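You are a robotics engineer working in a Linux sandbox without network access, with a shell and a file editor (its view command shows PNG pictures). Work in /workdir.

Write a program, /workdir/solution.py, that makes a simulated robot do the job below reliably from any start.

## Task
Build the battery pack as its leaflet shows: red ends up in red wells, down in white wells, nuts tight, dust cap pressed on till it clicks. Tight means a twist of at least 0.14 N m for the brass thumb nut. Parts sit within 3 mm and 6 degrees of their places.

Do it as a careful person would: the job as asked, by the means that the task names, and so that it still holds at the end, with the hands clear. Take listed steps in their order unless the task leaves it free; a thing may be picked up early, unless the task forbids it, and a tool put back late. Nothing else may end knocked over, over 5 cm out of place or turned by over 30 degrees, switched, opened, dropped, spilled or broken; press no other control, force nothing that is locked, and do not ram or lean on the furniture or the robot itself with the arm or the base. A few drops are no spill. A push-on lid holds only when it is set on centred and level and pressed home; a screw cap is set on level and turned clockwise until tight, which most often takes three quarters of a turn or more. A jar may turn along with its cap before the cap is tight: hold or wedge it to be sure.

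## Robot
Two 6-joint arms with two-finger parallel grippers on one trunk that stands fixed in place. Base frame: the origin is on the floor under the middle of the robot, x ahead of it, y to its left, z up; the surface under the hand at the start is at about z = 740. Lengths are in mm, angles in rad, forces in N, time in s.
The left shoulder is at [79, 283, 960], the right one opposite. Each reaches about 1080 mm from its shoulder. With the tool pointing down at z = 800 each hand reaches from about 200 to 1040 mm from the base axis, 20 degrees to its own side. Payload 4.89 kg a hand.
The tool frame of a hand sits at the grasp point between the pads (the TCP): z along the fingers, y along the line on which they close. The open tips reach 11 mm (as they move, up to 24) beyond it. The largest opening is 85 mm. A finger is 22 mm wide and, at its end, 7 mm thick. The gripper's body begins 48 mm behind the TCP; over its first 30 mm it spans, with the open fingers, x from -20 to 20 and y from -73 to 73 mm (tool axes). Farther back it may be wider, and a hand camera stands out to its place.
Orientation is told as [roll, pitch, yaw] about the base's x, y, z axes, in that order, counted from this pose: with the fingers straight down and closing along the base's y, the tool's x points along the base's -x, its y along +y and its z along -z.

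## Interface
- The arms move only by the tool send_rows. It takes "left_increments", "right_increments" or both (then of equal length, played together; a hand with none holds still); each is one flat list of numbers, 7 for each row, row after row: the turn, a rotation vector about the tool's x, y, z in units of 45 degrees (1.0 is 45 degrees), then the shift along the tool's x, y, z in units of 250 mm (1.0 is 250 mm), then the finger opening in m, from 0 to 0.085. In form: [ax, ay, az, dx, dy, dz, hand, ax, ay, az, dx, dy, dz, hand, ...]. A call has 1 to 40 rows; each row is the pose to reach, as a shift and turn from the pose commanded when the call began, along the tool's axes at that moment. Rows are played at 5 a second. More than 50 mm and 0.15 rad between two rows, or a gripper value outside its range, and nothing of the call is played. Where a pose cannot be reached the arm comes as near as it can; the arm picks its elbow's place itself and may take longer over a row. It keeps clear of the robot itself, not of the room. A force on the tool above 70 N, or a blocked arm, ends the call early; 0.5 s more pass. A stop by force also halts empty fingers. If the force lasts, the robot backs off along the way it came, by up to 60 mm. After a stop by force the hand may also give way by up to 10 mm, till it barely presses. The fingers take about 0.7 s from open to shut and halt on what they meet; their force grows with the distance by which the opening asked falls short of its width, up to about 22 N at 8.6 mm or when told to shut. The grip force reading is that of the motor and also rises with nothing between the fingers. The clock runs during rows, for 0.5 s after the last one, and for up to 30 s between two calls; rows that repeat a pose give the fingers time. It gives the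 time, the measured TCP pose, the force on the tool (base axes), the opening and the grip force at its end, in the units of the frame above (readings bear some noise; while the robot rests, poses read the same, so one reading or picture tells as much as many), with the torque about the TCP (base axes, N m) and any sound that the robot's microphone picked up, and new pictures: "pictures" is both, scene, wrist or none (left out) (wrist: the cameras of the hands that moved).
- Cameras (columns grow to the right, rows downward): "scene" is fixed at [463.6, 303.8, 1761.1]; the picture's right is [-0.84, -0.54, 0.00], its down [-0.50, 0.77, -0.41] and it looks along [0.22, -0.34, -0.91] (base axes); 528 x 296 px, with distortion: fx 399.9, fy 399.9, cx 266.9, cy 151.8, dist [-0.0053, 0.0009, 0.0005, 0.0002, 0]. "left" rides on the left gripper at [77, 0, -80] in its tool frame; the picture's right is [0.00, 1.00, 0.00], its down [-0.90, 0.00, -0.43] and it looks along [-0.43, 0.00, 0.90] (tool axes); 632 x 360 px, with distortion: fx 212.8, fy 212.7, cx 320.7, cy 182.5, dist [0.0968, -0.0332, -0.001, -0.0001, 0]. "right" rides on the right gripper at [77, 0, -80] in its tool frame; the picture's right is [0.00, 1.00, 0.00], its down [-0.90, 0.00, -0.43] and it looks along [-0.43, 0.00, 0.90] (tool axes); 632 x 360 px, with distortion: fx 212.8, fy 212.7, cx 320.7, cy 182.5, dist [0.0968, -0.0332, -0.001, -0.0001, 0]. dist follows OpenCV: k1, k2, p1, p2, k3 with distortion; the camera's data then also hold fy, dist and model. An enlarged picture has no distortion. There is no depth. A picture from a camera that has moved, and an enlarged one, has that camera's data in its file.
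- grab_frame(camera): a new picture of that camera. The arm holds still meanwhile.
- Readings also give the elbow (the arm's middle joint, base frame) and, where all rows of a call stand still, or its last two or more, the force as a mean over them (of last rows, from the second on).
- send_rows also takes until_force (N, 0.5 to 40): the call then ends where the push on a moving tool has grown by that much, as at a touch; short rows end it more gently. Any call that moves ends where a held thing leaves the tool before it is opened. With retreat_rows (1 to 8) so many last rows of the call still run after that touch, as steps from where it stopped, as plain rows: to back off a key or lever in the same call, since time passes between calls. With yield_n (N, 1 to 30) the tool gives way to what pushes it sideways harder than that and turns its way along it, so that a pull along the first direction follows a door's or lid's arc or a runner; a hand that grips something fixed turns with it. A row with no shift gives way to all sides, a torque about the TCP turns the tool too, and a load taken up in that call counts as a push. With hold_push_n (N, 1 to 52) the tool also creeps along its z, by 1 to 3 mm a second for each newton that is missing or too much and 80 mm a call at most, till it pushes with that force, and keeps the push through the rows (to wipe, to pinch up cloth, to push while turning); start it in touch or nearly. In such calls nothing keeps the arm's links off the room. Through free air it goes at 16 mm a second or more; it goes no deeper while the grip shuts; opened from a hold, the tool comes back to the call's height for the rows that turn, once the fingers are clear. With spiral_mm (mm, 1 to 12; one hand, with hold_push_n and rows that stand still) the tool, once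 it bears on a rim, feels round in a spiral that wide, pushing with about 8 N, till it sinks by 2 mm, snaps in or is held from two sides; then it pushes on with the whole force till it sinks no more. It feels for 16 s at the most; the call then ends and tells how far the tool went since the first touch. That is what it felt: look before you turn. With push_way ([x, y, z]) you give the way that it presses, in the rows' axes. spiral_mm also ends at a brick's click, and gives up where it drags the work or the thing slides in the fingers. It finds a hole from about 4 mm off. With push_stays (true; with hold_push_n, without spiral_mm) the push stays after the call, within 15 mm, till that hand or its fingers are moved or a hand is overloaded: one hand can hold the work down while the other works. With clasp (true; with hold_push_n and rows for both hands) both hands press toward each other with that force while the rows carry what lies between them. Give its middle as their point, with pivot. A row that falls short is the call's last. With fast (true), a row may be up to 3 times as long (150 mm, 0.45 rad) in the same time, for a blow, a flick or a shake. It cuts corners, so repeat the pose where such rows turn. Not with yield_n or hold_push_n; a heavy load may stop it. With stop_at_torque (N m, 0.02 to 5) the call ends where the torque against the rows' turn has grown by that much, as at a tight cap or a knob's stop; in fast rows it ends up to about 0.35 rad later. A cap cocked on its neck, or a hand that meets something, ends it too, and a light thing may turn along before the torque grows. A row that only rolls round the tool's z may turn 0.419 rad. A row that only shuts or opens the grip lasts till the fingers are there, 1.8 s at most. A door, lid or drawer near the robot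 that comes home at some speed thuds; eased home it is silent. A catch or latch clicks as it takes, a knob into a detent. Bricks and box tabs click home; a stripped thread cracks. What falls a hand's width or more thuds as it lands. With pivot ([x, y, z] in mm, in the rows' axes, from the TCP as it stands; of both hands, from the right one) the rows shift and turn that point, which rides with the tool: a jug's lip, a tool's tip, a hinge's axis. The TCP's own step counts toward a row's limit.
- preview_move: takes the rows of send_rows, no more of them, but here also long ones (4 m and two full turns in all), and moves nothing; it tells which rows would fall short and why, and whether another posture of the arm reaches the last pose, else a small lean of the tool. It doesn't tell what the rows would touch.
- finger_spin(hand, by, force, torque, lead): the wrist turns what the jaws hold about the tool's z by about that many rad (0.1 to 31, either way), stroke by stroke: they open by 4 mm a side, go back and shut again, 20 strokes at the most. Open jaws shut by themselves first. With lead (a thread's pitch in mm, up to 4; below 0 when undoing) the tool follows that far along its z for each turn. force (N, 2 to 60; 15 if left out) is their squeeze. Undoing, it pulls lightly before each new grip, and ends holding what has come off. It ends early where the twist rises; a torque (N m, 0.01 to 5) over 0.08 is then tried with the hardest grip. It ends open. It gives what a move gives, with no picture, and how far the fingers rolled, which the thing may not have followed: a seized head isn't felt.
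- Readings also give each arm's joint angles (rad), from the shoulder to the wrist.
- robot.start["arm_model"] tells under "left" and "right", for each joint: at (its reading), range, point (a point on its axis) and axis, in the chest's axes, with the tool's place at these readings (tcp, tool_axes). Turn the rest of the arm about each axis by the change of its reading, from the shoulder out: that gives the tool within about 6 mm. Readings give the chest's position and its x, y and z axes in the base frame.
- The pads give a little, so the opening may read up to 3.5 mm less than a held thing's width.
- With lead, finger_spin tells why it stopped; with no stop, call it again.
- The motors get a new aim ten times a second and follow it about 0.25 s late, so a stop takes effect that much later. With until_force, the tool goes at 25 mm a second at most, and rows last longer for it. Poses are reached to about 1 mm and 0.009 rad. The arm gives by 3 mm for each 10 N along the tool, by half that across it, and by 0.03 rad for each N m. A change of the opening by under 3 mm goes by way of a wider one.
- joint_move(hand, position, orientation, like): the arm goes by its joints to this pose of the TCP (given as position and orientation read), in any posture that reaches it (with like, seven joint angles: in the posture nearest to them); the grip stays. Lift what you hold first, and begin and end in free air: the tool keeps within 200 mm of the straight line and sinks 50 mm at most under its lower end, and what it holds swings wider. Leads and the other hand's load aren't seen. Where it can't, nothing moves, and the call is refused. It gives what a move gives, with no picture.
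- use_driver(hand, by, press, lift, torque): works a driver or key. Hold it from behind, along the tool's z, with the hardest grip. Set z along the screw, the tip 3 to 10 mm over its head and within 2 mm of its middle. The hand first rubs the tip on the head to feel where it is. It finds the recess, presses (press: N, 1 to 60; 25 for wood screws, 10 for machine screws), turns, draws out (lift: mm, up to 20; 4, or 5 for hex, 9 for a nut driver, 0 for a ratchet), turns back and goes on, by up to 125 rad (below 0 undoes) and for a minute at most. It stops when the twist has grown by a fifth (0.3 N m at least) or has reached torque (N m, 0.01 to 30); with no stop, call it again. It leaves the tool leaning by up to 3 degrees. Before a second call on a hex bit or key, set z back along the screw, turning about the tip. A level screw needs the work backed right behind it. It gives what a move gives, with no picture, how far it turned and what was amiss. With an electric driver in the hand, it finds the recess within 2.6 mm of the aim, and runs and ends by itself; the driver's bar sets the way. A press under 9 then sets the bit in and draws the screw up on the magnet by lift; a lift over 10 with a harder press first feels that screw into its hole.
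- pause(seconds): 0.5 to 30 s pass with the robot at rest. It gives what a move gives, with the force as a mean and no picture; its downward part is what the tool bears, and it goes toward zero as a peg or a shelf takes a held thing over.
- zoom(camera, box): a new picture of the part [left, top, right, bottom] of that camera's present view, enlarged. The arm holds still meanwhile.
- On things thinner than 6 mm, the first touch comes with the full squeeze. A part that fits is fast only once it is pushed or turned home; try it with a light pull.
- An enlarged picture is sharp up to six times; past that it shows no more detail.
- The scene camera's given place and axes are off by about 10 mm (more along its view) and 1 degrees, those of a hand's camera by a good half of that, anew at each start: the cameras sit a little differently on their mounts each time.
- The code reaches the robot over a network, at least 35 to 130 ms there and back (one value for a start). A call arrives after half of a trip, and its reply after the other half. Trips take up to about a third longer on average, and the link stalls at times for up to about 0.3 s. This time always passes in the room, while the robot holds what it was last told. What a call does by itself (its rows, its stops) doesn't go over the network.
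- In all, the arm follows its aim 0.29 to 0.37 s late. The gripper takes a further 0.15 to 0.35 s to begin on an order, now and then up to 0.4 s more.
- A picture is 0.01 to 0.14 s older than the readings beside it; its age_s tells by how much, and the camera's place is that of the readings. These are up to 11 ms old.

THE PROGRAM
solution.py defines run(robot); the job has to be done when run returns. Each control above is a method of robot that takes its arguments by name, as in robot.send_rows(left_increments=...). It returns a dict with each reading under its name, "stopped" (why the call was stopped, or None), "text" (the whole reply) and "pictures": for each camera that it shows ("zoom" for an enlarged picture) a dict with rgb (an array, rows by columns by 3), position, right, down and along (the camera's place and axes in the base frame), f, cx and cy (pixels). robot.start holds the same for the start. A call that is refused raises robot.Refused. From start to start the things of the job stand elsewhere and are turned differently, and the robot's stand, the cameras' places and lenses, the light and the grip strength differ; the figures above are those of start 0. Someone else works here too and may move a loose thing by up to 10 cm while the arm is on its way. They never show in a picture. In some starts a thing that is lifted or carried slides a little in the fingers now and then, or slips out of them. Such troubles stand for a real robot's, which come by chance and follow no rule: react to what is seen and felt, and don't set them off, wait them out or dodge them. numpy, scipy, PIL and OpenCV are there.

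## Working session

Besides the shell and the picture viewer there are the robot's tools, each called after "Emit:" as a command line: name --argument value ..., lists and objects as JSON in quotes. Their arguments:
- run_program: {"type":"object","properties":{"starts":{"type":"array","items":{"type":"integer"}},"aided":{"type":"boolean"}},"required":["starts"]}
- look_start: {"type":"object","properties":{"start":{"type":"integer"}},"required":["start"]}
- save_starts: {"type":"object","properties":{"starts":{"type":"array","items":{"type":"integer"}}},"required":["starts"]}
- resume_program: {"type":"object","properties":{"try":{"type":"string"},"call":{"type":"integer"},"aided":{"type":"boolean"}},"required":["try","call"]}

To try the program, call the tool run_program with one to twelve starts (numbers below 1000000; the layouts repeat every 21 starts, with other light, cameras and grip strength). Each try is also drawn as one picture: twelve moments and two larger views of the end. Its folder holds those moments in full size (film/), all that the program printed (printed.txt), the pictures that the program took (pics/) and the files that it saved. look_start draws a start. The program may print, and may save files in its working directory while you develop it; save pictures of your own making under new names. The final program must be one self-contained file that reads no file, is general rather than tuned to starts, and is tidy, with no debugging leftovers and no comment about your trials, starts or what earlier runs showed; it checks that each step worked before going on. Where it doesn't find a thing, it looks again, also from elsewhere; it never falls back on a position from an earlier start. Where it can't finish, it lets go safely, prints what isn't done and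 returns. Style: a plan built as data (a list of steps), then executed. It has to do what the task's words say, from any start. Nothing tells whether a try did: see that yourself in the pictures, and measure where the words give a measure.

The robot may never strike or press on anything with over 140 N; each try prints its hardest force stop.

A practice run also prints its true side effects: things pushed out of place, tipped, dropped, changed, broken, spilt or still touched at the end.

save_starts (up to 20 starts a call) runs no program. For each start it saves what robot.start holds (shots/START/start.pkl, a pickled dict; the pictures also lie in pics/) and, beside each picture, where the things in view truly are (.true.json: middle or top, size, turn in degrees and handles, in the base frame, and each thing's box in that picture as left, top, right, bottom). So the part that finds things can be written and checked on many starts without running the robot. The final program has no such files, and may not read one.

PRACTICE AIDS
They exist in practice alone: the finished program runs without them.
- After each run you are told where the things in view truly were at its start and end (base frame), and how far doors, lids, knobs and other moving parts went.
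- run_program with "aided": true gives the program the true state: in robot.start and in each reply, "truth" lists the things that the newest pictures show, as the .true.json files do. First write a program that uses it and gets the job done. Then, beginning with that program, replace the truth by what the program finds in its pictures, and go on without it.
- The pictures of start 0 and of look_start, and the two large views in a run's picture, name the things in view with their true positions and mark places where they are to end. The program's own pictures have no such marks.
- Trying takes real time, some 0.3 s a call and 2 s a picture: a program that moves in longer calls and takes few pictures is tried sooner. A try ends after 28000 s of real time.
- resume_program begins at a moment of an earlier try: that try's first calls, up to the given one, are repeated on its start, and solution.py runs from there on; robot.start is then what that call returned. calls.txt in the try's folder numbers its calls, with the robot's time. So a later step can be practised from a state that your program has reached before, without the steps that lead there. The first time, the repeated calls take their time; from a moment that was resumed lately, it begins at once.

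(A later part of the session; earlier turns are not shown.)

```bash
cd /workdir; cat src/c_hands.py src/d_bench.py
```

```text
# ---------------------------------------------------------------- moving

class Link:
    """The robot and its latest readings."""

    def __init__(self, robot):
        self.robot = robot
        self.reading = dict(robot.start)
        self.sounds = []

    def do(self, control, **arguments):
        try:
            reply = getattr(self.robot, control)(**arguments)
        except self.robot.Refused as refusal:
            raise Trouble(f'{control} was refused: {refusal}') from refusal
        self.reading.update(reply)
        self.sounds.append(str(reply.get('heard', '')))
        return reply


def swing_of(tool):
    """The shortest turn that takes straight down to the direction of the fingers."""
    axis = np.cross([0, 0, -1], tool[:3, 2]) + 1e-9 * tool[:3, 1]
    return axis * np.arctan2(np.linalg.norm(axis), -tool[2, 2]) / np.linalg.norm(axis)


class Hand:
    """One arm with its gripper and its camera."""

    OPEN = 85.0

    def __init__(self, link, name):
        self.link, self.name = link, name
        self.side = 1 if name == 'left' else -1
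        first_joint = link.reading['arm_model'][name]['point'][0]
        self.base = np.add(link.reading['chest position'], first_joint)
        self.camera = Camera(link.reading['pictures'][name])
        self.rest = tool_pose((450, 440 * self.side, 1060))
        self.aim = self.tool        # the commanded pose, from which rows count
        self.opening = self.OPEN
        self.held = None            # the part in the fingers
        self.grip = np.eye(4)       # its pose in the tool frame

    def read(self, what):
        return np.array(self.link.reading[f'{self.name}_{what}'], float)

    @property
    def tool(self):
        turn = Rotation.from_euler('xyz', self.read('orientation')).as_rotvec()
        return pose(self.read('position'), turn) @ DOWN

    @property
    def gap(self):
        return float(self.read('finger_gap'))

    @property
    def load(self):
        """The held part and its pose, as a list that may be empty."""
        return [(self.held, self.tool @ self.grip)] if self.held else []

    def bearing(self, tool):
        """The direction of the upright plane in which the arm folds."""
        x, y, _ = carry(tool, (0, 0, -242)) - self.base
        return np.arctan2(y, x) + self.side * np.arcsin(min(1, 134 / np.hypot(x, y)))

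    def awkwardness(self, tool):
        """How far the wrist is rolled from its middle."""
        return abs(wrap(yaw_of(tool) - self.bearing(tool)))

    def posture(self, tool):
        """Points along the forearm and wrist for this tool pose, or None if it is out of reach."""
        bearing, along, back = self.bearing(tool), tool[:3, 2], tool[:3, 0]
        across = np.array([np.sin(bearing), -np.cos(bearing), 0])
        axis = np.cross(across, along)
        if np.linalg.norm(axis) < 0.25:
            return None
        axis /= np.linalg.norm(axis)
        wrist = carry(tool, (0, 0, -242))
        joint = wrist - 100 * axis - 134 * self.side * across
        stretch = np.linalg.norm(joint - self.base)
        roll = np.arctan2(np.cross(axis, back) @ along, -axis @ back)
        if not 220 < stretch < 812 or abs(roll) > 2.92:
            return None
        lift = np.arccos((425 ** 2 + stretch ** 2 - 392 ** 2) / (2 * 425 * stretch))
        elbow = self.base + carry(pose(turn=across * lift), joint - self.base) * 425 / stretch
        return np.array([wrist, wrist - 100 * axis, joint, *np.linspace(joint, elbow, 5)[1:]])

    def reaches(self, *tools):
        return all(self.posture(tool) is not None for tool in tools)

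    def within_reach(self, tool):
        """The pose, drawn toward the shoulder as far as it takes to reach it, if that helps."""
        inward = (self.base - tool[:3, 3]) * [1, 1, 0]
        nearer = (pose(share * inward) @ tool for share in np.arange(0, 0.5, 0.01))
        return next(filter(self.reaches, nearer), tool)

    def line(self, start, goal, shares):
        """Poses on the straight way, turning in the sense that the wrist allows."""
        ends = []
        for tool in (start, goal):
            swing, bearing = swing_of(tool), self.bearing(tool)
            yaw = bearing + wrap(yaw_of(pose(turn=-swing) @ tool) - bearing)
            ends.append(np.r_[tool[:3, 3], swing, yaw])
        steps = [ends[0] + share * (ends[1] - ends[0]) for share in shares]
        return [pose(step[:3], step[3:6]) @ spin(step[6]) @ DOWN for step in steps]

    def play(self, poses, **options):
        """Sends one row for each pose and tells why the call was stopped, if it was."""
        rows = []
        for target in poses:
            step = inverse(self.aim) @ target
            rows += [*turn_of(step) / (np.pi / 4), *step[:3, 3] / 250, self.opening / 1000]
        options[f'{self.name}_increments'] = [float(value) for value in rows]
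        gap = self.gap
        stopped = self.link.do('send_rows', pictures='none', **options)['stopped']
        self.follow(poses[-1], stopped)
        if self.held and not self.opening and (self.gap < 3 or 'left the tool' in (stopped or '')):
            note('DROP', self.held.name, (self.tool @ self.grip)[:3, 3], self.gap, stopped)
            dropped, self.held = Dropped(*self.load[0]), None
            self.set_fingers(gap + 8)
            raise dropped
        return stopped

    def follow(self, goal, stopped):
        """Keeps track of the commanded pose, which the measured one follows with some play."""
        miss = inverse(goal) @ self.tool
        if stopped:
            self.aim = self.tool
        elif np.linalg.norm(self.read('contact_force')) > 4:
            self.aim = goal
        elif np.linalg.norm(miss[:3, 3]) > 2.5 or np.linalg.norm(turn_of(miss)) > 0.02:
            self.aim = self.tool
        else:
            self.aim = goal @ pose(0.1 * miss[:3, 3], 0.1 * turn_of(miss))

    def move(self, goal, pace=1.0, opening=None):
        """Goes through free air, easing in and out."""
        if opening is not None:
            self.opening = opening
        probe = self.line(self.aim, goal, np.linspace(0, 1, 9))
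        steps = [inverse(a) @ b for a, b in zip(probe, probe[1:])]
        length = 8 * max(max(np.linalg.norm(s[:3, 3]) / 44, np.linalg.norm(turn_of(s)) / 0.135)
                         for s in steps)
        count = int(np.ceil(1.5 * length / pace)) + 1
        if count > 38:
            self.move(probe[4], pace)
            return self.move(goal, pace)
        time = np.arange(1, count + 1) / count
        stopped = self.play(self.line(self.aim, goal, [*time ** 2 * (3 - 2 * time), 1]))
        if stopped:
            raise Trouble(f'the {self.name} hand was stopped: {stopped}')

    def feel(self, goal, force, step=2.0):
        """Goes slowly till the push has grown by force, and tells whether it met something."""
        count = int(np.clip(np.ceil(np.linalg.norm((goal - self.aim)[:3, 3]) / step), 1, 40))
        shares = np.arange(1, count + 1) / count
        return bool(self.play(self.line(self.aim, goal, shares), until_force=force))

    def push(self):
        """The force on the resting tool."""
        self.link.do('pause', seconds=0.5)
        return self.read('mean force')

    def set_fingers(self, opening):
        self.opening = float(np.clip(opening, 0, self.OPEN))
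        self.play([self.aim] * 2)

    def twirl(self, angle, torque):
        """Spins what is between the fingers down its thread; tells how far, and if it stopped."""
        reply = self.link.do('finger_spin', hand=self.name, by=float(angle), force=15,
                             torque=torque, lead=PITCH)
        self.aim, self.opening = self.tool, self.gap
        note('spin', angle, torque, reply['fingers rolled'], reply['stopped'], self.tool[:3, 3])
        return reply['fingers rolled'], reply['stopped']

    def view(self, box):
        reply = self.link.do('zoom', camera=self.name, box=[int(v) for v in box])
        return View(reply['pictures']['zoom'], self.camera, self.tool, round(self.gap))

    def look(self, points):
        """An enlarged picture that holds these points."""
        return self.view(self.camera.box_round(carry(inverse(self.tool), points)))


# ---------------------------------------------------------------- what stands where

KIT = [((GRID,), 1), ((CONTACTS,), 1), ((LID,), 1), ((BOARD,), 1), (CELLS, 6),
       ((CAP,), 1), ((NUT,), 2), ((SLEEVE, LYING_SLEEVE), 2)]       # the looks of a part, how many
SURVEY_POSES = [(560, 320, 0), (690, 220, 0), (800, 320, 0.2), (800, 110, 0.2), (560, 110, 0),
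                (450, 250, 0)]      # x, y to the hand's own side, lean
SURVEY_BOX = (96, 0, 536, 250)
CARRY = STUD_TOP + 14
VIEWPOINTS = [(0, 15, 250), (-1.55, 15, 165), (0, -55, 165), (1.55, 15, 165)]    # yaw, back, height


@dataclass(eq=False)
class Part:
    shape: Shape
    pose: np.ndarray
    awry: bool = False      # it does not stand upright on the table
    sought: bool = False    # it has been measured from all round

    def stands_on(self, other):
        return (self.pose[2, 3] > other.pose[2, 3] + 6
                and other.shape.beside(other.pose, self.pose[:3, 3]) < self.shape.radius)


def sought_part(shape, frame):
    """The loose part that a search has found at this pose."""
    if shape in UPSIDE_DOWN and tilt(frame) > 2.8:
        shape, frame = UPSIDE_DOWN[shape], frame @ shape.upending
    awry = tilt(frame) > 0.06 or frame[2, 3] > TABLE + 2.5
    upright = pose((*shape.middle(frame)[:2, 3], TABLE), (0, 0, heading(frame)))
    return Part(shape, frame if awry else upright, awry, sought=True)


def corners(shape, frame, margin):
    """Points that enclose a shape with a margin."""
    points = [[p.x + sx * (p.hx + margin), p.y + sy * (p.hy + margin), z] for p in shape.solids
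              for sx in (1, -1) for sy in (1, -1) for z in (p.z0, p.z1)]
    return carry(frame, points)


def clearance(hand, tool, opening, points):
    """How near the hand, coming in along its fingers, and its arm get to these points."""
    links = hand.posture(tool)
    if links is None:
        return -np.inf
    local = carry(inverse(tool), points)
    local = local[np.linalg.norm(local[:, :2], axis=1) < 140]
    camera = np.maximum(CAMERA_BODY.distance(local), local[:, 2] - CAMERA_BODY.z1)
    high = points[points[:, 2] > links[:, 2].min() - 105]
    arm = np.linalg.norm(high[:, None] - links, axis=2) - 65
    over_table = np.r_[links[:, 2] - 65, carry(tool, CAMERA_CORNERS)[:, 2]] - TABLE
    return min(values.min(initial=40)
               for values in (gripper(opening).distance(local), camera, arm, over_table))


class Bench:
    """The table as the hand cameras have shown it."""

    def __init__(self, robot):
        link = Link(robot)
        self.hands = [Hand(link, 'left'), Hand(link, 'right')]
        self.case = None
        self.fitted = []                    # (shape, pose in the case's frame)
        self.loose = []
        self.astray = None                  # a part that left the fingers or its place
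        self.vain_searches = 0
        self.first_views = []
        self.failed_grasps = []
        self.ground = np.zeros((0, 3))      # points on top of all that is not a part
        self.mat = None                     # its two far corners
        self.likely = None                  # how well each place of its chart may hold a part

    @property
    def pack(self):
        return [(CASE, self.case)] + [(shape, self.case @ seat) for shape, seat in self.fitted]

    @property
    def tall(self):
        return self.ground[self.ground[:, 2] > TABLE + STUD_TOP]

    def other(self, hand):
        return self.hands[hand is self.hands[0]]

    def things(self, but=None):
        """The (shape, pose) pairs of all parts on the table."""
        return self.pack + [(p.shape, p.pose) for p in self.loose if p is not but]

    def obstacles(self, but=None):
        ground = self.ground[but.shape.beside(but.pose, self.ground) > 5] if but else self.ground
        return np.vstack([ground] + [carry(frame, shape.skin) for shape, frame in self.things(but)])

    # ---- getting about

    def nearest_hand(self, frame):
        return min(self.hands, key=lambda hand: np.linalg.norm((hand.base - frame[:3, 3])[:2]))

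    def lifted(self, hand, tool):
        """The pose, raised till the hand and its load clear the studs."""
        points = [carry(tool, (0, 0, 30)), *carry(tool, CAMERA_CORNERS)]
        if hand.held:
            points += [*carry(tool @ hand.grip, hand.held.skin)]
        return hand.within_reach(shift(z=max(0, TABLE + CARRY - np.min(points, 0)[2])) @ tool)

    def travel(self, hand, goal, opening=None, alone=True):
        """Goes up, across and down, round the leaflets, with the other arm out of the way."""
        if alone:
            self.park(self.other(hand))
        start, end = self.lifted(hand, hand.aim), self.lifted(hand, goal)

        def room(way):
            return min(clearance(hand, tool @ shift(z=30), Hand.OPEN, self.tall)
                       for a, b in zip(way, way[1:])
                       for tool in hand.line(a, b, np.arange(1, 8) / 8))

        middle = hand.line(start, end, [0.5])[0]
        ways = [[start, end]] + [[start, shift(-back, 0, 30) @ middle, end] for back in (70, 160)]
        way = ways[0] if room(ways[0]) > 12 else max(ways, key=room)
        for tool in [*way, goal]:
            if not np.allclose(tool, hand.aim, atol=0.02) and (tool is not start or
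                                                              tool[2, 3] > hand.aim[2, 3] + 3):
                hand.move(tool, 0.65 if hand.held else 1, None if tool is start else opening)

    def park(self, hand):
        if np.linalg.norm((hand.aim - hand.rest)[:3, 3]) > 10:
            self.travel(hand, hand.rest, alone=False)

    # ---- surveying

    def views_of_table(self):
        views = []
        for hand, (x, y, lean) in itertools.product(self.hands, SURVEY_POSES):
            self.travel(hand, tool_pose((x, y * hand.side, 1060), 0, lean), Hand.OPEN)
            views.append(hand.view(SURVEY_BOX))
        return views

    def views_round(self, hand, middle, points):
        """Pictures of these points from four sides."""
        views = []
        for yaw, back, height in VIEWPOINTS:
            tool = hand.within_reach(pose(middle, (0, 0, yaw)) @ tool_pose((-back, 0, height)))
            while clearance(hand, tool, Hand.OPEN, self.tall) < 20 and tool[2, 3] < TABLE + 380:
                tool = hand.within_reach(shift(-15, 0, 8) @ tool)
            self.travel(hand, tool, Hand.OPEN)
            views.append(hand.look(points))
        return views

    def survey(self):
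        """Looks over the whole table and notes the case, the loose parts and all else."""
        views = self.first_views = self.views_of_table()
        for hand in self.hands:
            hand.camera.learn_tint([view for view in views if view.camera is hand.camera])
        self.find_case(self.map_ground(views))
        self.find_parts(self.map_ground(views))
        for shape, frame in self.things():
            self.clear_ground(shape, frame)
            if shape is BOARD:
                holder = BOARD_HOLDER.outline(BOARD_HOLDER.z1, 6)[0]
                self.ground = np.vstack([self.ground, carry(frame, holder)])

    def chart_mat(self, views):
        return Chart(views, np.mean(self.mat, axis=0), np.ptp(self.mat, axis=0) / 2 + 120)

    def off_mat(self, places):
        return np.maximum(self.mat[0] - places, places - self.mat[1]).max(-1).clip(0)

    def map_ground(self, views):
        """Notes where the mat is and what stands about; returns a chart of the mat."""
        wide = Chart(views, (730, 0), np.array([430, 700]), 4.0)
        heights, leaflets = wide.relief()
        mat = wide.places[wide.mat()]
        self.mat = mat.min(0), mat.max(0)
        chart = self.chart_mat(views)
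        nearness = 1 / (1 + (self.off_mat(chart.places) / 70) ** 4)
        self.likely = nearness * ~chart.taken_from(wide, leaflets)
        sparse = (np.indices(wide.shape) % 3 == 0).all(0)
        standing = (heights > 0) & (sparse | (self.off_mat(wide.places) < 70) & ~leaflets)
        self.ground = np.c_[wide.places[standing], TABLE + heights[standing]]
        return chart

    def matches(self, chart, looks, margin):
        """What has one of these looks and is not known yet, best first, as (score, part)."""
        def vacant(foot):
            points = chart.points(foot + margin + 1)
            return self.likely * np.all([shape.distance(carry(inverse(frame), points)) > margin
                                         for shape, frame in self.things()], axis=0)

        found = []
        matches = [(score, Part(SLEEVE if look is LYING_SLEEVE else look, frame)) for look in looks
                   for foot in ((0, PLATE_TOP) if look in SMALL_PARTS else (0,))
                   for score, frame in chart.find(look, 12, vacant(foot), foot)]
        for score, part in sorted(matches, key=lambda match: -match[0]):
            if all(apart(part.pose, other.pose) > 15 for _, other in found):
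                found.append((score, part))
        return found

    def clear_ground(self, shape, frame):
        self.ground = self.ground[shape.beside(frame, self.ground) > 7]

    def find_case(self, chart):
        """Finds the case, and calibrates each camera on it."""
        red_wells = np.minimum(1, 8 * chart.share_round('red', DECK, 70))     # unlike the cell tray
        guess = chart.find(CASE, 1, self.likely * red_wells)[0][1]
        for hand in reversed(self.hands):
            views = self.views_round(hand, guess[:3, 3], corners(CASE, guess, 25))
            guesses = [Chart([view], guess[:2, 3], 110).find(CASE, 1)[0][1] for view in views]
            guess = calibrate(views, [nearest_turn(g, guess, np.pi) for g in guesses])
        self.case = guess

    def find_parts(self, chart):
        """Notes the best matches for the parts of the kit as the loose parts."""
        self.loose = []
        for looks, count in KIT:
            best = self.matches(chart, looks, 6)[:count]
            self.loose += [part for score, part in best if score > 0.1]

    # ---- seeking what has gone astray

    def evidence_round(self, shape, middle, half):
        box = middle + np.array(list(itertools.product((half, -half), (half, -half), (30, -30))))
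        views = self.views_round(self.nearest_hand(pose(middle)), middle, box)
        return Evidence(views, shape, self.things())

    def leads(self, shape, place):
        """Points at which a part may be: first round this place, then all over the table."""
        def alike(views, least):
            looks = next(looks for looks, _ in KIT if shape in looks)
            found = self.matches(self.chart_mat(views), looks, 12)
            return [shape.middle(part.pose)[:3, 3] for score, part in found if score > least]

        near = self.evidence_round(shape, np.r_[place, TABLE + 30], 130)
        yield from alike(near.views, 0.35)[:1]
        yield from near.leads(place, 150, 2, self.first_views)
        far = Evidence(self.views_of_table(), shape, self.things())
        most = 4 + 4 * (self.vain_searches % 3)     # a repeated search follows further leads
        middle, half = np.mean(self.mat, axis=0), np.ptp(self.mat, axis=0) / 2
        kinds = alike(far.views, 0), far.leads(middle, half + 150, most, self.first_views)
        for rank, kind in itertools.product(range(most - 4, most), kinds):
            yield from kind[rank:rank + 1]

    def seek(self):
        """Finds the part that is astray, however it lies, and notes it as loose."""
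        shape = CELL_RED_UP if self.astray.shape in CELLS else self.astray.shape
        for lead in self.leads(shape, self.astray.pose[:2, 3]):
            evidence = self.evidence_round(shape, lead, max(shape.radius, shape.height / 2) + 30)
            fit = evidence.fit(lead)
            note(f'seek {lead} fill {evidence.filling(fit.pose[None])[0]:.2f} tilt {tilt(fit.pose):.2f}', fit, pose(lead), shape, evidence.views[-1])
            middle = shape.middle(fit.pose)[:3, 3]
            known = any(np.linalg.norm(other.middle(frame)[:3, 3] - middle) < 9
                        for other, frame in self.things() if other.name == shape.name)
            coloured = evidence.filling(fit.pose[None])[0] + fit.support > 0.6
            if fit.support > 0.6 and fit.count > 250 and coloured and not known:
                self.loose.insert(0, sought_part(shape, fit.pose))
                self.astray, self.vain_searches = None, 0
                return
        self.vain_searches += 1
        raise Trouble(f'the {shape.name} is nowhere to be seen')

    def miss(self, part):
        """Notes that a part is not where it was seen."""
        self.loose.remove(part)
        self.astray = part

    # ---- measuring from close by

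    def measure_case(self, hand, extra=()):
        """Brings the case's pose up to date; extra parts may sit in it beside the fitted ones."""
        def others(case, but=()):
            return [(shape, case @ seat) for shape, seat in inside if shape not in but] + hand.load

        def fit_near(guess, reach):
            whole = refine([view], stack, guess, sigmas, others(guess, PLATES), reach=reach)
            bare = refine([view], CASE, whole.pose, np.minimum(sigmas, PLAY), others(whole.pose))
            return bare if whole.support > 0.35 else whole

        inside = [*self.fitted, *extra]
        stack = stacked([(shape, seat) for shape, seat in inside if shape in PLATES])
        covered = hand.held in PLATES
        sigmas = UNTURNED if covered else ON_TABLE
        view = hand.look(corners(stack, self.case, 8))
        fit = fit_near(self.case, 1.2)
        for span in () if covered else (6, 30, 110):
            if fit.support > 0.6:
                break
            guesses = [self.case]
            if span > 6:
                view = hand.look(corners(stack, self.case, span))
                matches = Chart([view], self.case[:2, 3], span + 70).find(stack, 2)
                guesses = [nearest_turn(frame, self.case, np.pi) for _, frame in matches]
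            for guess in guesses:
                spans = {0: (7.5, 1.5), 1: (7.5, 1.5), 5: (0.18, 0.03)}
                guess = search([view], stack, guess, spans, others(guess, PLATES))
                fit = best_of([fit, fit_near(guess, 2.0)])
        note('case', fit, self.case, CASE, view)
        if fit.support < 0.5:
            raise Trouble('the case is not where it was')
        self.case = fit.pose
        return view

    def overlook(self, extra=()):
        """Measures the case with an empty hand, which stays above it."""
        hand = self.nearest_hand(self.case)
        yaw = hand.bearing(tool_pose(self.case[:3, 3]))
        above = pose(self.case[:3, 3], (0, 0, yaw)) @ tool_pose((20, 0, 190))
        self.travel(hand, hand.within_reach(above), Hand.OPEN)
        return hand, self.measure_case(hand, extra)

    def measure_part(self, hand, part):
        """Measures a loose part that stands upright; returns the view if it is there."""
        others = self.things(but=part)
        view = hand.look(corners(part.shape, part.pose, 22))
        chart = Chart([view], part.pose[:2, 3], part.shape.radius + 30, 1.0)
        close, foot = chart.distances(part.pose) < 20, part.pose[2, 3] - TABLE
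        score, match = chart.find(part.shape, 1, close, foot)[0]
        if part.shape in CELLS:
            part.shape = view.cell_at(match)
        shape = part.shape

        def fit_at(z, guess):
            spans = {0: (6, 1), 1: (6, 1), 5: (0.2 if shape.period else 0, 0.025)}
            guess = search([view], shape, shift(z=TABLE + z - guess[2, 3]) @ guess, spans, others)
            return refine([view], shape, guess, ON_TABLE, others)

        def merit(fit):
            ring = shape.solids[0].grown(5).outline(0, 2)[0]
            ring = ring[view.unhidden(ring, fit.pose, [(shape, fit.pose)])]
            on_mat, raised = view.share('floor', ring, fit.pose), fit.pose[2, 3] > TABLE + 2
            return fit.support + 0.4 * (1 - on_mat if raised else on_mat)

        feet = {0, PLATE_TOP if shape in SMALL_PARTS else 0 if shape in PLATES else HOLDER_FLOOR}
        fit = max((fit_at(z, guess) for z in feet for guess in (match, part.pose)), key=merit)
        note(f'part {score:.2f}', fit, part.pose, shape, view)
        if fit.support < (0.5 if score > 0.12 or apart(fit.pose, part.pose) < 3 else 0.72):
            return None
        part.pose = nearest_turn(fit.pose, part.pose, shape.period)
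        return view

    def grip_holds(self, hand):
        """Whether the held part still sits in the fingers as it was gripped."""
        view = hand.look(corners(hand.held, hand.tool @ hand.grip, 6))
        expected = view.tool @ hand.grip
        fit = refine([view], hand.held, expected, (2, 2, FIXED, FIXED, FIXED, FIXED), self.pack,
                     feet=True, axes=view.tool)
        note('grip', fit, expected, hand.held, view)
        return fit.support > 0.35 and np.linalg.norm((fit.pose - expected)[:3, 3]) < 2.5

    def sits_at(self, hand, shape, seat, slack=3.0, all_round=False):
        """Whether the camera of an empty hand over the case shows a part at this seat."""
        if shape is BOARD:
            above = self.case @ shift(z=155)
            sides = [above @ spin(yaw) @ tool_pose((30, 0, 0)) for yaw in (np.pi / 2, -np.pi / 2)]
            hand.move(hand.within_reach(min(sides, key=hand.awkwardness)))
        self.measure_case(hand, [(shape, seat)] * (shape not in PLATES))
        expected = self.case @ seat
        box = corners(shape, expected, 8)
        views = self.views_round(hand, expected[:3, 3], box) if all_round else [hand.look(box)]
        axes = shape.middle(expected)
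        axes = axes @ spin(np.arctan2(*(views[0].frame - axes)[1::-1, 3]))
        raised = search(views[:1], shape, expected, {0: (1, 1), 1: (1, 1), 2: (16, 1)}, self.pack)
        fit = best_of(refine(views, shape, shift(z=rise) @ expected, ON_SEAT, self.pack, axes=axes)
                      for rise in (0, raised[2, 3] - expected[2, 3]))
        note('seated', fit, expected, shape, views[0])
        if shape in CELLS and views[0].cell_at(fit.pose) is not shape:
            return False
        return fit.support > 0.5 and (fit.pose - expected)[2, 3] < slack and tilt(fit.pose) < 0.05
```

```bash
cd /workdir; cat src/e_skills.py
```

```text
# ---------------------------------------------------------------- taking parts up

@dataclass(frozen=True, eq=False)
class Hold:
    """A way to grip a part."""
    width: float
    tips: float             # height of the finger tips over the part's foot
    turn: float = 0.0       # from the part's y to the line on which the fingers close
    aside: float = 0.0      # from the part's middle, across that line
    forward: float = 0.0    # the same, growing with the lean
    footing: np.ndarray = field(default_factory=pose)       # the side that counts as the foot

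    def tool(self, lean):
        tips = (np.copysign(self.aside, lean) + self.forward * np.sin(lean), 0,
                self.tips * np.cos(lean) + 11 * abs(np.sin(lean)))
        tool = tool_pose(tips, 0, lean) @ shift(z=-tip_reach(self.width))
        return self.footing @ spin(self.turn) @ tool

    @property
    def finger_ends(self):
        """The corners of the finger tips, open and closed, in the tool frame."""
        return [(x, y * (gap / 2 + 7), tip_reach(gap))
                for gap in (self.width, self.opening) for x in (11, -11) for y in (1, -1)]

    @property
    def opening(self):
        return min(self.width + 13, Hand.OPEN)


def plate_holds(length, width):
    return [Hold(width, 1.3), Hold(length, 1.3, np.pi / 2, 27)]


HOLDS = {CELL_RED_UP: [Hold(21, 51)], CELL_RED_DOWN: [Hold(21, 51)],
         BOARD: [Hold(7, 58.5), Hold(52, 50, np.pi / 2)], SLEEVE: [Hold(13, 12)],
         GRID: plate_holds(80, 65), CONTACTS: plate_holds(76, 58), LID: plate_holds(76, 58),
         NUT: [Hold(22, 3, forward=8.5)], CAP: [Hold(16, 5), Hold(23, 5, np.pi / 2)]}
LEANS = (0, 0.15, -0.15, 0.3, -0.3, 0.45, -0.45, 0.6, -0.6, 0.8, -0.8, 1.0, -1.0)
MOST_LEAN, HOVER = 1.1, 105
TIGHT, SNUG, TIGHTENING = 0.15, 0.06, 0.19      # twists in N m


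@lru_cache
def holds_from_below(shape):
    """Holds with which a part that lies on its head is tipped over."""
    return [replace(hold, footing=shape.flip) for hold in HOLDS[shape] if shape not in UPSIDE_DOWN]


@lru_cache
def holds_from_the_side(shape):
    """Holds by foot and top, with which a fallen part is taken out of a corner."""
    holds = []
    for quarter in (0, np.pi / 2)[:1 + bool(shape.period)]:
        half, thickness = carry(spin(-quarter), shape.skin)[:, 1].max(), shape.levels[-1]
        side = spin(quarter) @ pose((0, -half, thickness / 2), (-np.pi / 2, 0, 0))
        tips = max(1.3, 2 * half - 18)
        holds += [Hold(thickness, tips, turn, footing=side) for turn in (0, np.pi)]
    return holds


def most_upright(shape, grip):
    """The pose on the level 0, as upright as the hand allows, in which it can let go of a part."""
    swing, rest = swing_of(inverse(grip)), np.eye(4)
    excess = 1 - MOST_LEAN / max(np.linalg.norm(swing), MOST_LEAN)
    for share in np.linspace(excess, 1, 20) if excess else ():
        rest = pose(turn=-share * swing) @ shift(z=-shape.height / 2)
        rest = shift(z=-carry(rest, shape.skin)[:, 2].min()) @ rest
        tool, width = rest @ inverse(grip), min(2 * np.abs(carry(grip, shape.skin)[:, 1]).max(), 80)
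        if (carry(tool, gripper(round(width)).skin)[:, 2].min() > 0.3
                and carry(tool, CAMERA_CORNERS)[:, 2].min() > 12):
            break
    return rest


@dataclass
class Grasp:
    hand: Hand
    part: Part
    hold: Hold
    lean: float
    shape: Shape            # what the part is in the hand, which may take it upside down
    turn: np.ndarray        # from the part's frame to that shape's
    rise: float = 0.0       # to keep the finger tips off what the part lies on
    cost: float = 0.0

    @property
    def tool(self):
        return shift(z=self.rise) @ self.part.pose @ self.turn @ self.hold.tool(self.lean)

    @property
    def bite(self):
        """How far the part stands behind the finger tips."""
        local = carry(inverse(self.tool) @ self.part.pose, self.part.shape.skin)
        return tip_reach(self.hold.width) - local[np.abs(local[:, 0]) < 25, 2].min()


@lru_cache(None)
def tilt_left(shape, hold, lean):
    """How far from upright a part is when it is put down after this kind of grasp."""
    return tilt(most_upright(shape, inverse(hold.tool(lean))))


def seat_for(bench, hand, grip, step):
    """The best of a step's seats that the hand can serve with this grip, or None."""
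    best, best_cost = None, np.inf
    for turn in step.turns:
        seat = step.seat @ spin(turn)
        tool = bench.case @ seat @ inverse(grip)
        above = shift(z=STUD_TOP + 14 - seat[2, 3]) @ tool
        crosswise = step.crosswise and abs((inverse(bench.case) @ tool)[0, 1]) > 0.5
        if tilt(tool @ DOWN) < 0.12 and hand.reaches(tool, above) and not crosswise:
            cost = hand.awkwardness(tool)
            if cost < best_cost:
                best, best_cost = seat, cost
    return best


def grasps_on(hand, part, lean):
    """All grasps with this lean that the hand can reach."""
    ways, holds = [(part.shape, np.eye(4))], HOLDS[part.shape]
    if part.awry:
        holds = holds + (holds_from_below(part.shape) if lean else holds_from_the_side(part.shape))
        if part.shape in UPSIDE_DOWN:
            ways.append((UPSIDE_DOWN[part.shape], part.shape.upending))
    floor = max(TABLE, carry(part.pose, part.shape.skin)[:, 2].min()) + 1
    turns = np.arange(0, 2 * np.pi, part.shape.period or np.pi / 12)
    for (shape, flip), (rank, hold), turn in itertools.product(ways, enumerate(holds), turns):
        grasp = Grasp(hand, part, hold, lean, shape, flip @ spin(turn))
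        if part.awry:
            grasp.rise = max(0, floor - carry(grasp.tool, hold.finger_ends)[:, 2].min())
        tool, left = grasp.tool, tilt_left(shape, hold, lean)
        if (tilt(tool @ DOWN) < MOST_LEAN and grasp.rise < 6
                and hand.reaches(tool, shift(z=20) @ tool)
                and (left or carry(hold.tool(lean), CAMERA_CORNERS)[:, 2].min() > 15)):
            grasp.cost = (2 * min(rank, 1) + 4 * grasp.rise
                          + 40 * (left > 0) + 100 * max(0, left - 1))
            yield grasp


def choose_grasp(bench, parts, step):
    """The grasp with most room that, if possible, needs no second grasp."""
    grasps = []
    for part in parts:
        points = bench.obstacles(but=part)
        for lean, hand in itertools.product(LEANS, bench.hands):
            if lean and min((grasp.cost for grasp in grasps), default=np.inf) < 20 + 20 * abs(lean):
                break
            for grasp in grasps_on(hand, part, lean):
                tool, hold, suits = grasp.tool, grasp.hold, grasp.shape is step.shape
                room = clearance(hand, tool, hold.opening, points)
                direct = not (lean or hold.aside or part.awry) and (
                    not suits or seat_for(bench, hand, inverse(hold.tool(0)), step) is not None)
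                grasp.cost += (8 * max(0, 5 - room) + 0.3 * max(0, 20 - room) + 20 * (not direct)
                               + 20 * max(abs(lean), tilt(tool @ DOWN)) + 8 * (not suits)
                               + hand.awkwardness(tool) + 3 * (hand.side * tool[1, 3] < -50)
                               + sum(15 * (old.hold is hold) * (1 + (old.lean == lean))
                                     for old in bench.failed_grasps))
                grasps.append(grasp)
    if not grasps:
        raise Trouble(f'no hand reaches the {step.shape.name}')
    return min(grasps, key=lambda grasp: grasp.cost)


def squared(grip):
    """A measured grip as the closing pads leave it: centred, and turned only about their line."""
    pitch = np.arctan2(grip[0, 2], grip[2, 2])
    upright = pose(turn=(0, -pitch, 0)) @ grip
    turn = np.round(heading(upright) / (np.pi / 2)) * np.pi / 2
    return pose(grip[:3, 3] * (1, 0, 1), (0, pitch, 0)) @ spin(turn)


def line_up(bench, grasp):
    """Brings the open fingers up to a part and measures it; tells whether the grasp stands."""
    hand, part = grasp.hand, grasp.part
    shape, planned = part.shape, part.pose
    bench.travel(hand, hand.within_reach(grasp.tool @ shift(z=-HOVER)), Hand.OPEN)
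    first = hand.look(corners(shape, planned, 8)) if part.sought else bench.measure_part(hand, part)
    if not first:
        return bench.miss(part)
    if part.shape is not shape or apart(planned, part.pose) > 8 or not hand.reaches(grasp.tool):
        return False
    hand.move(hand.within_reach(grasp.tool @ shift(z=-grasp.bite - 45)), opening=grasp.hold.opening)
    hand.move(grasp.tool @ shift(z=-grasp.bite - 12))
    second, others = hand.look(corners(shape, part.pose, 8)), bench.things(but=part)
    fit = refine([first, second], shape, part.pose, ON_TABLE, others, part.awry, 2.0)
    near = refine([second], shape, fit.pose, ON_TABLE, others, part.awry)
    note(f'near {fit.support:.2f} {(near.pose - fit.pose)[:2, 3]}', near, part.pose, shape, second)
    if near.support < (0.3 if part.awry else 0.45):
        if part.sought:
            bench.failed_grasps.append(grasp)
        return bench.miss(part)
    part.pose = nearest_turn(fit.pose, part.pose, shape.period)
    return True


def take(bench, grasp):
    """Picks a part up, unless it has to be sought or planned for anew."""
    def give_up(why):
        bench.failed_grasps.append(grasp)
        hand.set_fingers(hold.opening)
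        hand.move(hand.aim @ shift(z=-grasp.bite - 10), pace=0.5)
        raise Trouble(f'the fingers {why} the {part.shape.name}')

    hand, part, hold = grasp.hand, grasp.part, grasp.hold
    if not line_up(bench, grasp):
        return
    hand.move(grasp.tool @ shift(z=-grasp.bite - 5))
    if hand.feel(grasp.tool, 4, 3):
        if (inverse(hand.aim) @ grasp.tool)[2, 3] > 3:
            give_up('met something beside')
        hand.move(hand.aim @ shift(z=-0.5))
    grip = inverse(hand.tool) @ part.pose @ grasp.turn
    grip = squared(grip @ hold.footing) @ inverse(hold.footing)
    hand.set_fingers(0)
    note(f'gap {hand.gap:.1f}', grip[:3, 3], (inverse(hand.tool) @ part.pose)[:3, 3])
    if not hold.width - 4.5 < hand.gap < hold.width + 2:
        give_up('did not close on')
    hand.held, hand.grip = grasp.shape, grip
    bench.failed_grasps = []
    bench.loose.remove(part)
    bench.clear_ground(part.shape, part.pose)
    hand.move(shift(z=20) @ hand.aim, pace=0.3)
    if part.awry:
        set_aside(bench, hand, fallen=tilt(part.pose @ grasp.turn) > 0.25)


def release(hand, widen):
    hand.held = None
    hand.set_fingers(hand.gap + widen)


def free_place(bench, hand):
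    """The pose on the mat, in easy reach, at which the held part and the hand have most room."""
    points, rest = bench.obstacles(), most_upright(hand.held, hand.grip)
    points = points[points[:, 2] > TABLE + 5]
    low, high = bench.mat[0] + 70, bench.mat[1] - 70
    spots = []
    for x, y in itertools.product(np.arange(low[0], 800, 25), np.arange(low[1], high[1], 25)):
        room = np.linalg.norm(points[:, :2] - (x, y), axis=1).min() - hand.held.radius
        spots.append((8 * max(0, 8 - room) - min(room, 60) + 0.03 * np.hypot(x - 600, y), x, y))
    places = []
    for (cost, x, y), yaw in itertools.product(sorted(spots)[:40], np.arange(12) * np.pi / 6):
        place = pose((x, y, TABLE), (0, 0, yaw)) @ rest
        tool = place @ inverse(hand.grip)
        if hand.reaches(tool, shift(z=130) @ tool, tool @ shift(z=-70)):
            room = clearance(hand, tool, Hand.OPEN, points)
            places.append((cost + 8 * max(0, 12 - room) + 4 * hand.awkwardness(tool), place))
    if not places:
        raise Trouble(f'there is no free spot for the {hand.held.name}')
    return min(places, key=lambda pair: pair[0])[1]


def set_aside(bench, hand, fallen=False):
    """Puts the held part on the mat; one that had fallen has to be looked at again."""
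    part = Part(hand.held, free_place(bench, hand))
    bench.travel(hand, shift(z=25) @ part.pose @ inverse(hand.grip))
    hand.feel(shift(z=-4) @ part.pose @ inverse(hand.grip), 2.5, 1.5)
    note('aside', part.pose[:2, 3], (hand.tool @ hand.grip - part.pose)[2, 3], tilt(part.pose))
    release(hand, 11)
    if fallen or tilt(part.pose):
        bench.astray = part
    else:
        bench.loose.insert(0, part)
    hand.move(hand.aim @ shift(z=-65), pace=0.5)


MEETING = pose((540, 0, 1050), (0, 0, np.radians(30)))


def turn_over(bench, giver):
    """Passes a cell to the other hand, which grips its other end."""
    taker, hold = bench.other(giver), HOLDS[giver.held][0]
    nominal = inverse(hold.tool(0))
    flip = giver.held.upending
    cell = MEETING @ pose(turn=(-giver.side * np.pi / 2, 0, 0)) @ shift(z=-giver.held.height / 2)
    bench.travel(giver, pose(cell[:3, 2] * 100) @ cell @ inverse(giver.grip))
    ready = cell @ flip @ inverse(nominal) @ shift(z=-50)
    bench.travel(taker, ready, hold.opening + 6, alone=False)
    giver.move(cell @ inverse(giver.grip))
    goal = nearest_turn(giver.tool @ giver.grip, cell, 0) @ flip @ inverse(nominal)
    taker.move(goal @ shift(z=-30))
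    if taker.feel(goal, 4, 3):
        taker.move(goal @ shift(z=-50))
        raise Trouble('the hands did not meet')
    grip = inverse(taker.tool) @ giver.tool @ giver.grip @ flip
    taker.set_fingers(0)
    note(f'gap {taker.gap:.1f}', taker.read('contact_force'))
    if abs(taker.gap - giver.gap) > 3:
        taker.set_fingers(hold.opening)
        taker.move(goal @ shift(z=-50))
        raise Trouble('the cell was not taken over')
    taker.held = UPSIDE_DOWN[giver.held]
    taker.grip = squared(nearest_turn(grip, nominal, 0))
    release(giver, 15)
    giver.move(giver.aim @ shift(z=-110))
    bench.park(giver)
    return taker


def fetch(bench, step):
    """Ends with the step's part in a hand that can serve its seat."""
    for _ in range(16):
        hand = next((hand for hand in bench.hands if hand.held), None)
        kind = [part for part in bench.loose if part.shape.name == step.shape.name]
        if bench.astray:
            bench.seek()
        elif hand is None and not kind:
            bench.astray = Part(step.shape, bench.case)
        elif hand is None:
            on_top = [p for p in bench.loose if step.shape in PLATES and p.stands_on(kind[0])]
            ranks = [on_top, [p for p in kind if p.awry],
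                     [p for p in kind if p.shape is step.shape], kind]
            take(bench, choose_grasp(bench, next(filter(None, ranks)), step))
        elif hand.held is not step.shape and hand.held.name == step.shape.name:
            turn_over(bench, hand)
        elif hand.held is not step.shape or seat_for(bench, hand, hand.grip, step) is None:
            set_aside(bench, hand)
        else:
            return hand, seat_for(bench, hand, hand.grip, step)
    raise Trouble(f'no {step.shape.name} could be taken up')


# ---------------------------------------------------------------- fitting parts

def search_offsets(spacing):
    """Small shifts to try one after another, the nearest first."""
    offsets = [np.zeros(2)] * 2
    for radius, count in ((spacing, 5), (2 * spacing, 9)):
        angles = np.arange(count) * 4 * np.pi / count
        offsets += list(radius * np.c_[np.cos(angles), np.sin(angles)])
    return offsets


def lower_in(bench, hand, step, seat):
    """Brings the held part over its seat and lowers it, by touch, till it is in."""
    def tool_at(z, offset=(0, 0)):
        return bench.case @ shift(*offset, z - seat[2, 3]) @ seat @ inverse(hand.grip)

    def foot():
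        return (inverse(bench.case) @ hand.tool @ hand.grip)[:3, 3]

    bench.travel(hand, tool_at(CARRY))
    if not bench.grip_holds(hand) and not step.failures:
        raise Trouble(f'the {step.shape.name} has slid in the fingers')
    bench.measure_case(hand)
    hand.move(tool_at(CARRY - 2))
    if hand.feel(tool_at(step.mouth + 4), 4, 4):
        raise Trouble(f'the {step.shape.name} met something above its place')
    offsets = search_offsets(0.7)
    offset, level = offsets.pop(0), step.mouth
    for _ in range(24):
        hand.move(tool_at(level + 2, offset))
        note('from', (foot() - seat[:3, 3]).round(2))
        touched = hand.feel(tool_at(step.depth, offset), 3, 1.5)
        level = foot()[2]
        note(f'peck {offset.round(1)} to {(foot() - seat[:3, 3]).round(2)}', touched,
             hand.read('contact_force'), hand.read('ft_torque'))
        if not touched or level < step.home:
            return
        if level < step.mouth - 2:
            rub = (hand.push() @ bench.case[:3, :3])[:2]
            offset = (foot() - seat[:3, 3])[:2] + 0.5 * rub / max(1, np.linalg.norm(rub))
            note('rub', rub)
        elif offsets and level < step.mouth + 4:
            offset = offsets.pop(0)
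        else:
            break
    raise Trouble(f'the {step.shape.name} does not go in')


def withdraw(bench, hand):
    """Takes the fingers straight up, away from the pack, and opens them."""
    hand.move(shift(z=25) @ hand.aim, pace=0.4)
    hand.move(bench.lifted(hand, hand.aim))
    hand.set_fingers(Hand.OPEN)


def let_go(bench, hand, widen):
    bench.astray = Part(*hand.load[0])
    release(hand, widen)


def note_fitted(bench, step, seat):
    bench.fitted.append((step.shape, seat))
    bench.astray = None


def tamp(bench, hand, step, x, force):
    """Presses on the top of a part with the shut finger tips."""
    top = bench.case @ step.seat @ shift(x, 0, step.shape.levels[-1])
    tool = min((top @ spin(yaw) @ Hold(0, 0).tool(0) for yaw in (0, np.pi)), key=hand.awkwardness)
    bench.travel(hand, shift(z=25) @ tool, 0)
    hand.feel(shift(z=-force / 3) @ tool, force, 1.5)
    note('tamp', hand.tool[2, 3] - tool[2, 3], hand.read('contact_force'))
    withdraw(bench, hand)


def in_place_already(bench, step):
    """Whether a part that left the fingers earlier has found its seat after all."""
    if not bench.astray or apart(bench.astray.pose, bench.case @ step.seat) > 25:
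        return False
    try:
        return bench.sits_at(bench.overlook()[0], step.shape, step.seat, step.slack, True)
    except Trouble:
        return False


def insert(bench, step):
    if in_place_already(bench, step):
        return note_fitted(bench, step, step.seat)
    hand, seat = fetch(bench, step)
    lower_in(bench, hand, step, seat)
    let_go(bench, hand, 5)
    withdraw(bench, hand)
    for x in [*step.press_points, None]:
        if bench.sits_at(hand, step.shape, seat):
            return note_fitted(bench, step, seat)
        if x is not None:
            tamp(bench, hand, step, x, 7)
    raise Trouble(f'the {step.shape.name} does not sit in its place')


def round_nut(bench, hand, foot):
    """The tool pose with the fingers round a nut that has its foot at this pose in the case."""
    place = (bench.case @ foot)[:3, 3]
    return pose(place, (0, 0, hand.bearing(tool_pose(place)))) @ HOLDS[NUT][0].tool(0)


def screw_on(bench, step):
    """Sets a nut on its stud and runs it down to just above the lid, which would rock under it."""
    if in_place_already(bench, step):
        hand = bench.nearest_hand(bench.case)
        bench.travel(hand, shift(z=30) @ round_nut(bench, hand, step.seat), 32)
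    else:
        hand, seat = fetch(bench, step)
        lower_in(bench, hand, step, seat)
        let_go(bench, hand, 8)
    rise = THREAD_TOP - step.seat[2, 3]
    hand.move(round_nut(bench, hand, step.seat @ shift(z=rise)))
    left, stopped = (rise - 0.2) / PITCH * 2 * np.pi, None
    while left > 0.3 and not stopped:
        turned, stopped = hand.twirl(min(left, 31), SNUG)
        left -= max(turned, 1)
    withdraw(bench, hand)
    if not bench.sits_at(hand, NUT, step.seat, 2.2):
        raise Trouble('the nut did not run down its thread')
    note_fitted(bench, step, step.seat)


def resists(hand, torque):
    """Whether the nut between the fingers stands still under this twist."""
    start, opening = hand.tool, hand.opening
    hand.set_fingers(0)
    rows = [hand.aim @ spin(0.03 * row) for row in range(1, 11)]
    stopped = hand.play(rows, stop_at_torque=torque)
    turned = np.linalg.norm(turn_of(inverse(start) @ hand.tool))
    note('resists', stopped, turned, hand.read('ft_torque'), hand.gap, hand.read('finger_force'))
    hand.set_fingers(opening)
    return bool(stopped) and turned < 0.2


def tighten(bench, step):
    hand = bench.nearest_hand(bench.case)
    bench.travel(hand, bench.lifted(hand, round_nut(bench, hand, step.seat)), Hand.OPEN)
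    bench.measure_case(hand)
    hand.move(shift(z=25) @ round_nut(bench, hand, step.seat), opening=32)
    if hand.feel(round_nut(bench, hand, step.seat), 4, 3):
        withdraw(bench, hand)
        raise Trouble('the fingers met something beside the nut')
    for _ in range(3):
        stopped = hand.twirl(12, step.twist)[1]
        if stopped and (step.twist < TIGHT or resists(hand, TIGHT)):
            withdraw(bench, hand)
            return bench.measure_case(hand)
    withdraw(bench, hand)
    raise Trouble('the nut is not tight')


def press_on(bench, step):
    """Sets the cap on and presses it till it clicks, if need be with the finger tips."""
    def clicked():
        return any('snap' in sound or 'click' in sound for sound in hand.link.sounds)

    hand = bench.nearest_hand(bench.case)
    if not in_place_already(bench, step):
        hand.link.sounds.clear()
        hand, seat = fetch(bench, step)
        lower_in(bench, hand, step, seat)
        hand.feel(shift(z=-15) @ hand.aim, 25, 1)
        note('pressed', (inverse(bench.case @ seat) @ hand.tool @ hand.grip)[:3, 3], hand.read('contact_force'))
        let_go(bench, hand, 5)
        withdraw(bench, hand)
    if not clicked():
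        tamp(bench, hand, step, 0, 38)
    if not bench.sits_at(hand, CAP, step.seat, 3 if clicked() else 1.5):
        raise Trouble('the cap is not pressed home')
    note_fitted(bench, step, step.seat)
```

```bash
cd /workdir; cat src/f_plan.py; cat dev/hook.py
```

```text
# ---------------------------------------------------------------- the plan

ATTEMPTS = 10


@dataclass
class Step:
    text: str
    skill: object
    shape: Shape
    seat: np.ndarray            # the part's final pose in the case's frame
    mouth: float = STUD_TOP     # height of its foot where it begins to engage
    home: float = 0.0           # a touch below this height means that it is in
    depth: float = 0.0          # it is not lowered beyond this height
    turns: tuple = (0, np.pi)   # turns about its upright axis that leave the seat the same
    crosswise: bool = True      # the fingers have room only when they close across the case
    press_points: tuple = ()    # along the case, where to press on it if it sticks
    slack: float = 3.0          # how far above its seat it counts as set on
    twist: float = 0.0
    failures: int = 0


def red_wells(bench):
    """For each well, whether it is red rather than white."""
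    view = bench.overlook()[1]
    rings = [spot(11.4, DECK, '', x, y).outline(DECK, 1.0)[0] for x, y in WELLS]
    shares = [view.share('red', ring, bench.case) for ring in rings]
    note('wells', np.round(shares, 2))
    return [share > 0.3 for share in shares]


def make_plan(reds):
    """The steps of the leaflet, in its order."""
    plan = [Step(f'cell {number}', insert, CELL_RED_UP if red else CELL_RED_DOWN,
                 shift(x, y, WELL_FLOOR), mouth=DECK, home=DECK - 4, depth=DECK - 6.5,
                 press_points=(0,))
            for number, ((x, y), red) in enumerate(zip(WELLS, reds), 1)]
    plan.append(Step('monitor board', insert, BOARD, shift(z=SLOT_FLOOR), mouth=DECK,
                     home=DECK - 1.3, depth=DECK - 4, press_points=(14, -14, 13, -13)))
    plan += [Step(f'sleeve {number}', insert, SLEEVE, shift(x, 0, DECK), home=45, depth=DECK + 8)
             for number, x in enumerate(STUDS, 1)]
    plan += [Step('cell grid', insert, GRID, shift(z=52), home=55, depth=48),
             Step('contact board', insert, CONTACTS, shift(z=75), home=79, depth=70,
                  press_points=(0,)),
             Step('lid', insert, LID, shift(z=83), home=87, depth=78, press_points=(22, -22))]
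    nuts = {number: shift(x, 0, 91) for number, x in enumerate(STUDS, 1)}
    plan += [Step(f'thumb nut {number}', screw_on, NUT, seat, home=100, depth=94,
                  turns=tuple(np.arange(8) * np.pi / 4), crosswise=False, slack=7)
             for number, seat in nuts.items()]
    plan += [Step(f'{verb} nut {number}', tighten, NUT, nuts[number], twist=twist)
             for verb, number, twist in [('snug', 2, SNUG), ('tighten', 1, TIGHTENING),
                                         ('tighten', 2, TIGHTENING), ('retighten', 1, TIGHTENING)]]
    plan.append(Step('dust cap', press_on, CAP, shift(z=91), mouth=100, home=98.5, depth=88,
                     crosswise=False, slack=9))
    return plan


def empty_hands(bench):
    """Stands whatever is held on the mat."""
    for hand in bench.hands:
        if tilt(hand.aim @ DOWN) > 1.3:
            hand.move(hand.aim @ shift(z=-50))
    for hand in bench.hands:
        if hand.held:
            hand.feel(bench.lifted(hand, hand.aim), 10, 4)
            set_aside(bench, hand)


def carry_out(bench, step):
    """Does a step, starting afresh after any trouble; tells whether it is done."""
    while step.failures < ATTEMPTS:
        try:
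            if step.failures:
                empty_hands(bench)
                if not bench.astray and not any(part.awry for part in bench.loose):
                    bench.overlook()
            step.skill(bench, step)
            return True
        except SETBACKS as trouble:
            print(f'{step.text}: {trouble}')
            step.failures += 1
            if isinstance(trouble, Dropped):
                bench.astray = Part(trouble.shape, trouble.frame)
    return False


def prepare(bench):
    """Surveys the table and makes the plan; it is empty if the case is not found."""
    for _ in range(3):
        try:
            bench.survey()
            return make_plan(red_wells(bench))
        except SETBACKS as trouble:
            print(f'survey: {trouble}')
    return []


def stand_clear(bench):
    """Leaves nothing in the fingers and takes the hands away."""
    for hand in bench.hands * 2:
        try:
            empty_hands(bench)
            bench.park(hand)
        except SETBACKS as trouble:
            print(f'standing clear: {trouble}')


def run(robot):
    bench = Bench(robot)
    plan = prepare(bench)
    undone = list(itertools.dropwhile(lambda step: carry_out(bench, step), plan))
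    stand_clear(bench)
    if plan and not undone:
        print('The battery pack is built.')
    else:
        print('Not done:', ', '.join(step.text for step in undone) or 'all steps')


# ---- development hook
import pickle, time as _time, traceback
np.set_printoptions(precision=2, suppress=True, linewidth=200)
_S = dict(n=0, link=None, log=[], t0=_time.time(), bench=None)
_F = open('log.txt', 'w')
def note(text, *rest):
    t = _S['link'].reading['time_s'] if _S['link'] else 0
    if rest and isinstance(rest[0], Fit):
        fit, before = rest[:2]
        d = inverse(before) @ fit.pose
        line = f'{text} sup {fit.support:.2f}/{fit.count} at {fit.pose[:3, 3]} d {d[:3, 3]} {np.degrees(turn_of(d))}'
        shape = rest[2] if len(rest) > 2 else CASE
        view = rest[3] if len(rest) > 3 else _S['view']
        _S['n'] += 1
        im = view.rgb.copy()
        pts = [view.project(m[1], fit.pose) for m in fit.matches if m[0] is view]
        pts = pts[0] if pts else expected_edges(view, shape, fit.pose, (), False)[1]
        for u, v in pts:
            cv2.circle(im, (int(round(u * 16)), int(round(v * 16))), 12, (255, 0, 255) if shape.name != 'cell' else (0, 255, 255), -1, cv2.LINE_AA, 4)
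        cv2.putText(im, f"{_S['n']} {text} {fit.support:.2f}", (5, 18), 0, 0.6, (0, 0, 0), 2)
        cv2.imwrite(f"o{_S['n']:03d}.jpg", im[..., ::-1])
        line = f"#{_S['n']} v{view.index} " + line
    else:
        line = ' '.join(str(x) for x in (text, *rest))
    _F.write(f"{t:6.1f} c{_S.get('calls', 0)} {line}\n"); _F.flush()
_do = Link.do
def _do2(self, control, **a):
    _S['link'] = self
    r = _do(self, control, **a)
    _S['calls'] = _S.get('calls', 0) + 1
    if r.get('stopped') and 'until_force' not in a: note('STOP', r['stopped'])
    for k in r:
        if 'sound' in k or 'hear' in k: note('SOUND', k, r[k])
    return r
Link.do = _do2
_view = Hand.view
def _view2(self, box):
    picture = self.link.do('zoom', camera=self.name, box=[int(v) for v in box])['pictures']['zoom']
    v = View(picture, self.camera, self.tool, round(self.gap))
    v.index = len(_S['log'])
    pic = {k: x for k, x in picture.items() if k != 'rgb'}
    _S['log'].append(dict(pic=pic, call=_S['calls'], side=self.name, tool=self.tool, gap=self.gap, error=self.camera.error, mat=self.camera.mat,
                          held=_name(self.held), grip=self.grip, truth=self.link.reading.get('truth'),
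                          known=[(_name(s), f) for s, f in _S['bench'].things()] if _S['bench'] and _S['bench'].case is not None else []))
    _S['view'] = v
    return v
Hand.view = _view2
_cal = calibrate
def calibrate(views, guesses):
    case = _cal(views, guesses); c = views[0].camera
    note('calib', c.error[:3, 3], turn_of(c.error) * 1000, case[:2, 3], round(np.degrees(heading(case)), 2))
    return case
_take = take
def take(bench, g):
    note(f'grasp {g.hand.name} {g.part.shape.name} at {g.part.pose[:2, 3]} cost {g.cost:.1f} yaw {yaw_of(g.tool):.2f} lean {g.lean} w {g.hold.width} tilt {tilt(g.tool @ DOWN):.2f} rise {g.rise:.1f}')
    return _take(bench, g)
_survey = Bench.survey
def _survey2(self):
    _S['bench'] = self
    _survey(self)
    note('survey', [(p.shape.name[:7], *p.pose[:2, 3].astype(int).tolist()) for p in self.loose])
Bench.survey = _survey2
def _name(shape): return shape and [k for k, x in globals().items() if x is shape][0]
_carry_out = carry_out
def carry_out(bench, step):
    note('==', step.text)
    if step.text == globals().get('STOP_AT'): return False
    ok = _carry_out(bench, step)
    T = bench.hands[0].link.reading.get('truth')
    if T and (step.shape in (NUT, LID, BOARD, CAP)):
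        note('truth', [(t['name'][-4:], *map(int, t['centre']), int(t['yaw']), t['tilt']) for t in T if t['name'][-3:] in ('nut', 'ase', 'lid', 'cap') and t['centre'][2] > 760 or 'monitor' in t['name'] and step.shape is BOARD])
    return ok
_print = print
def print(*a):
    note('PRINT', *a); _print(*a)
_run = run
def run(robot):
    try:
        _run(robot)
    except Exception:
        note(traceback.format_exc()); _print(traceback.format_exc()[-700:])
    finally:
        note('real', round(_time.time() - _S['t0']), 'cpu', round(_time.process_time()))
        pickle.dump(_S['log'], open('views.pkl', 'wb'))
_fetch = fetch
def fetch(bench, step):
    if bench.hands[0].link.reading['time_s'] > 3300:
        step.failures = 99
        raise Trouble('out of development time')
    return _fetch(bench, step)
```

```bash
cd /workdir; rm -rf src_025; cp -r src src_025; cp solution.py dev/clean_025.py; grep -n "note(" solution.py
```

```text
(no output)
```

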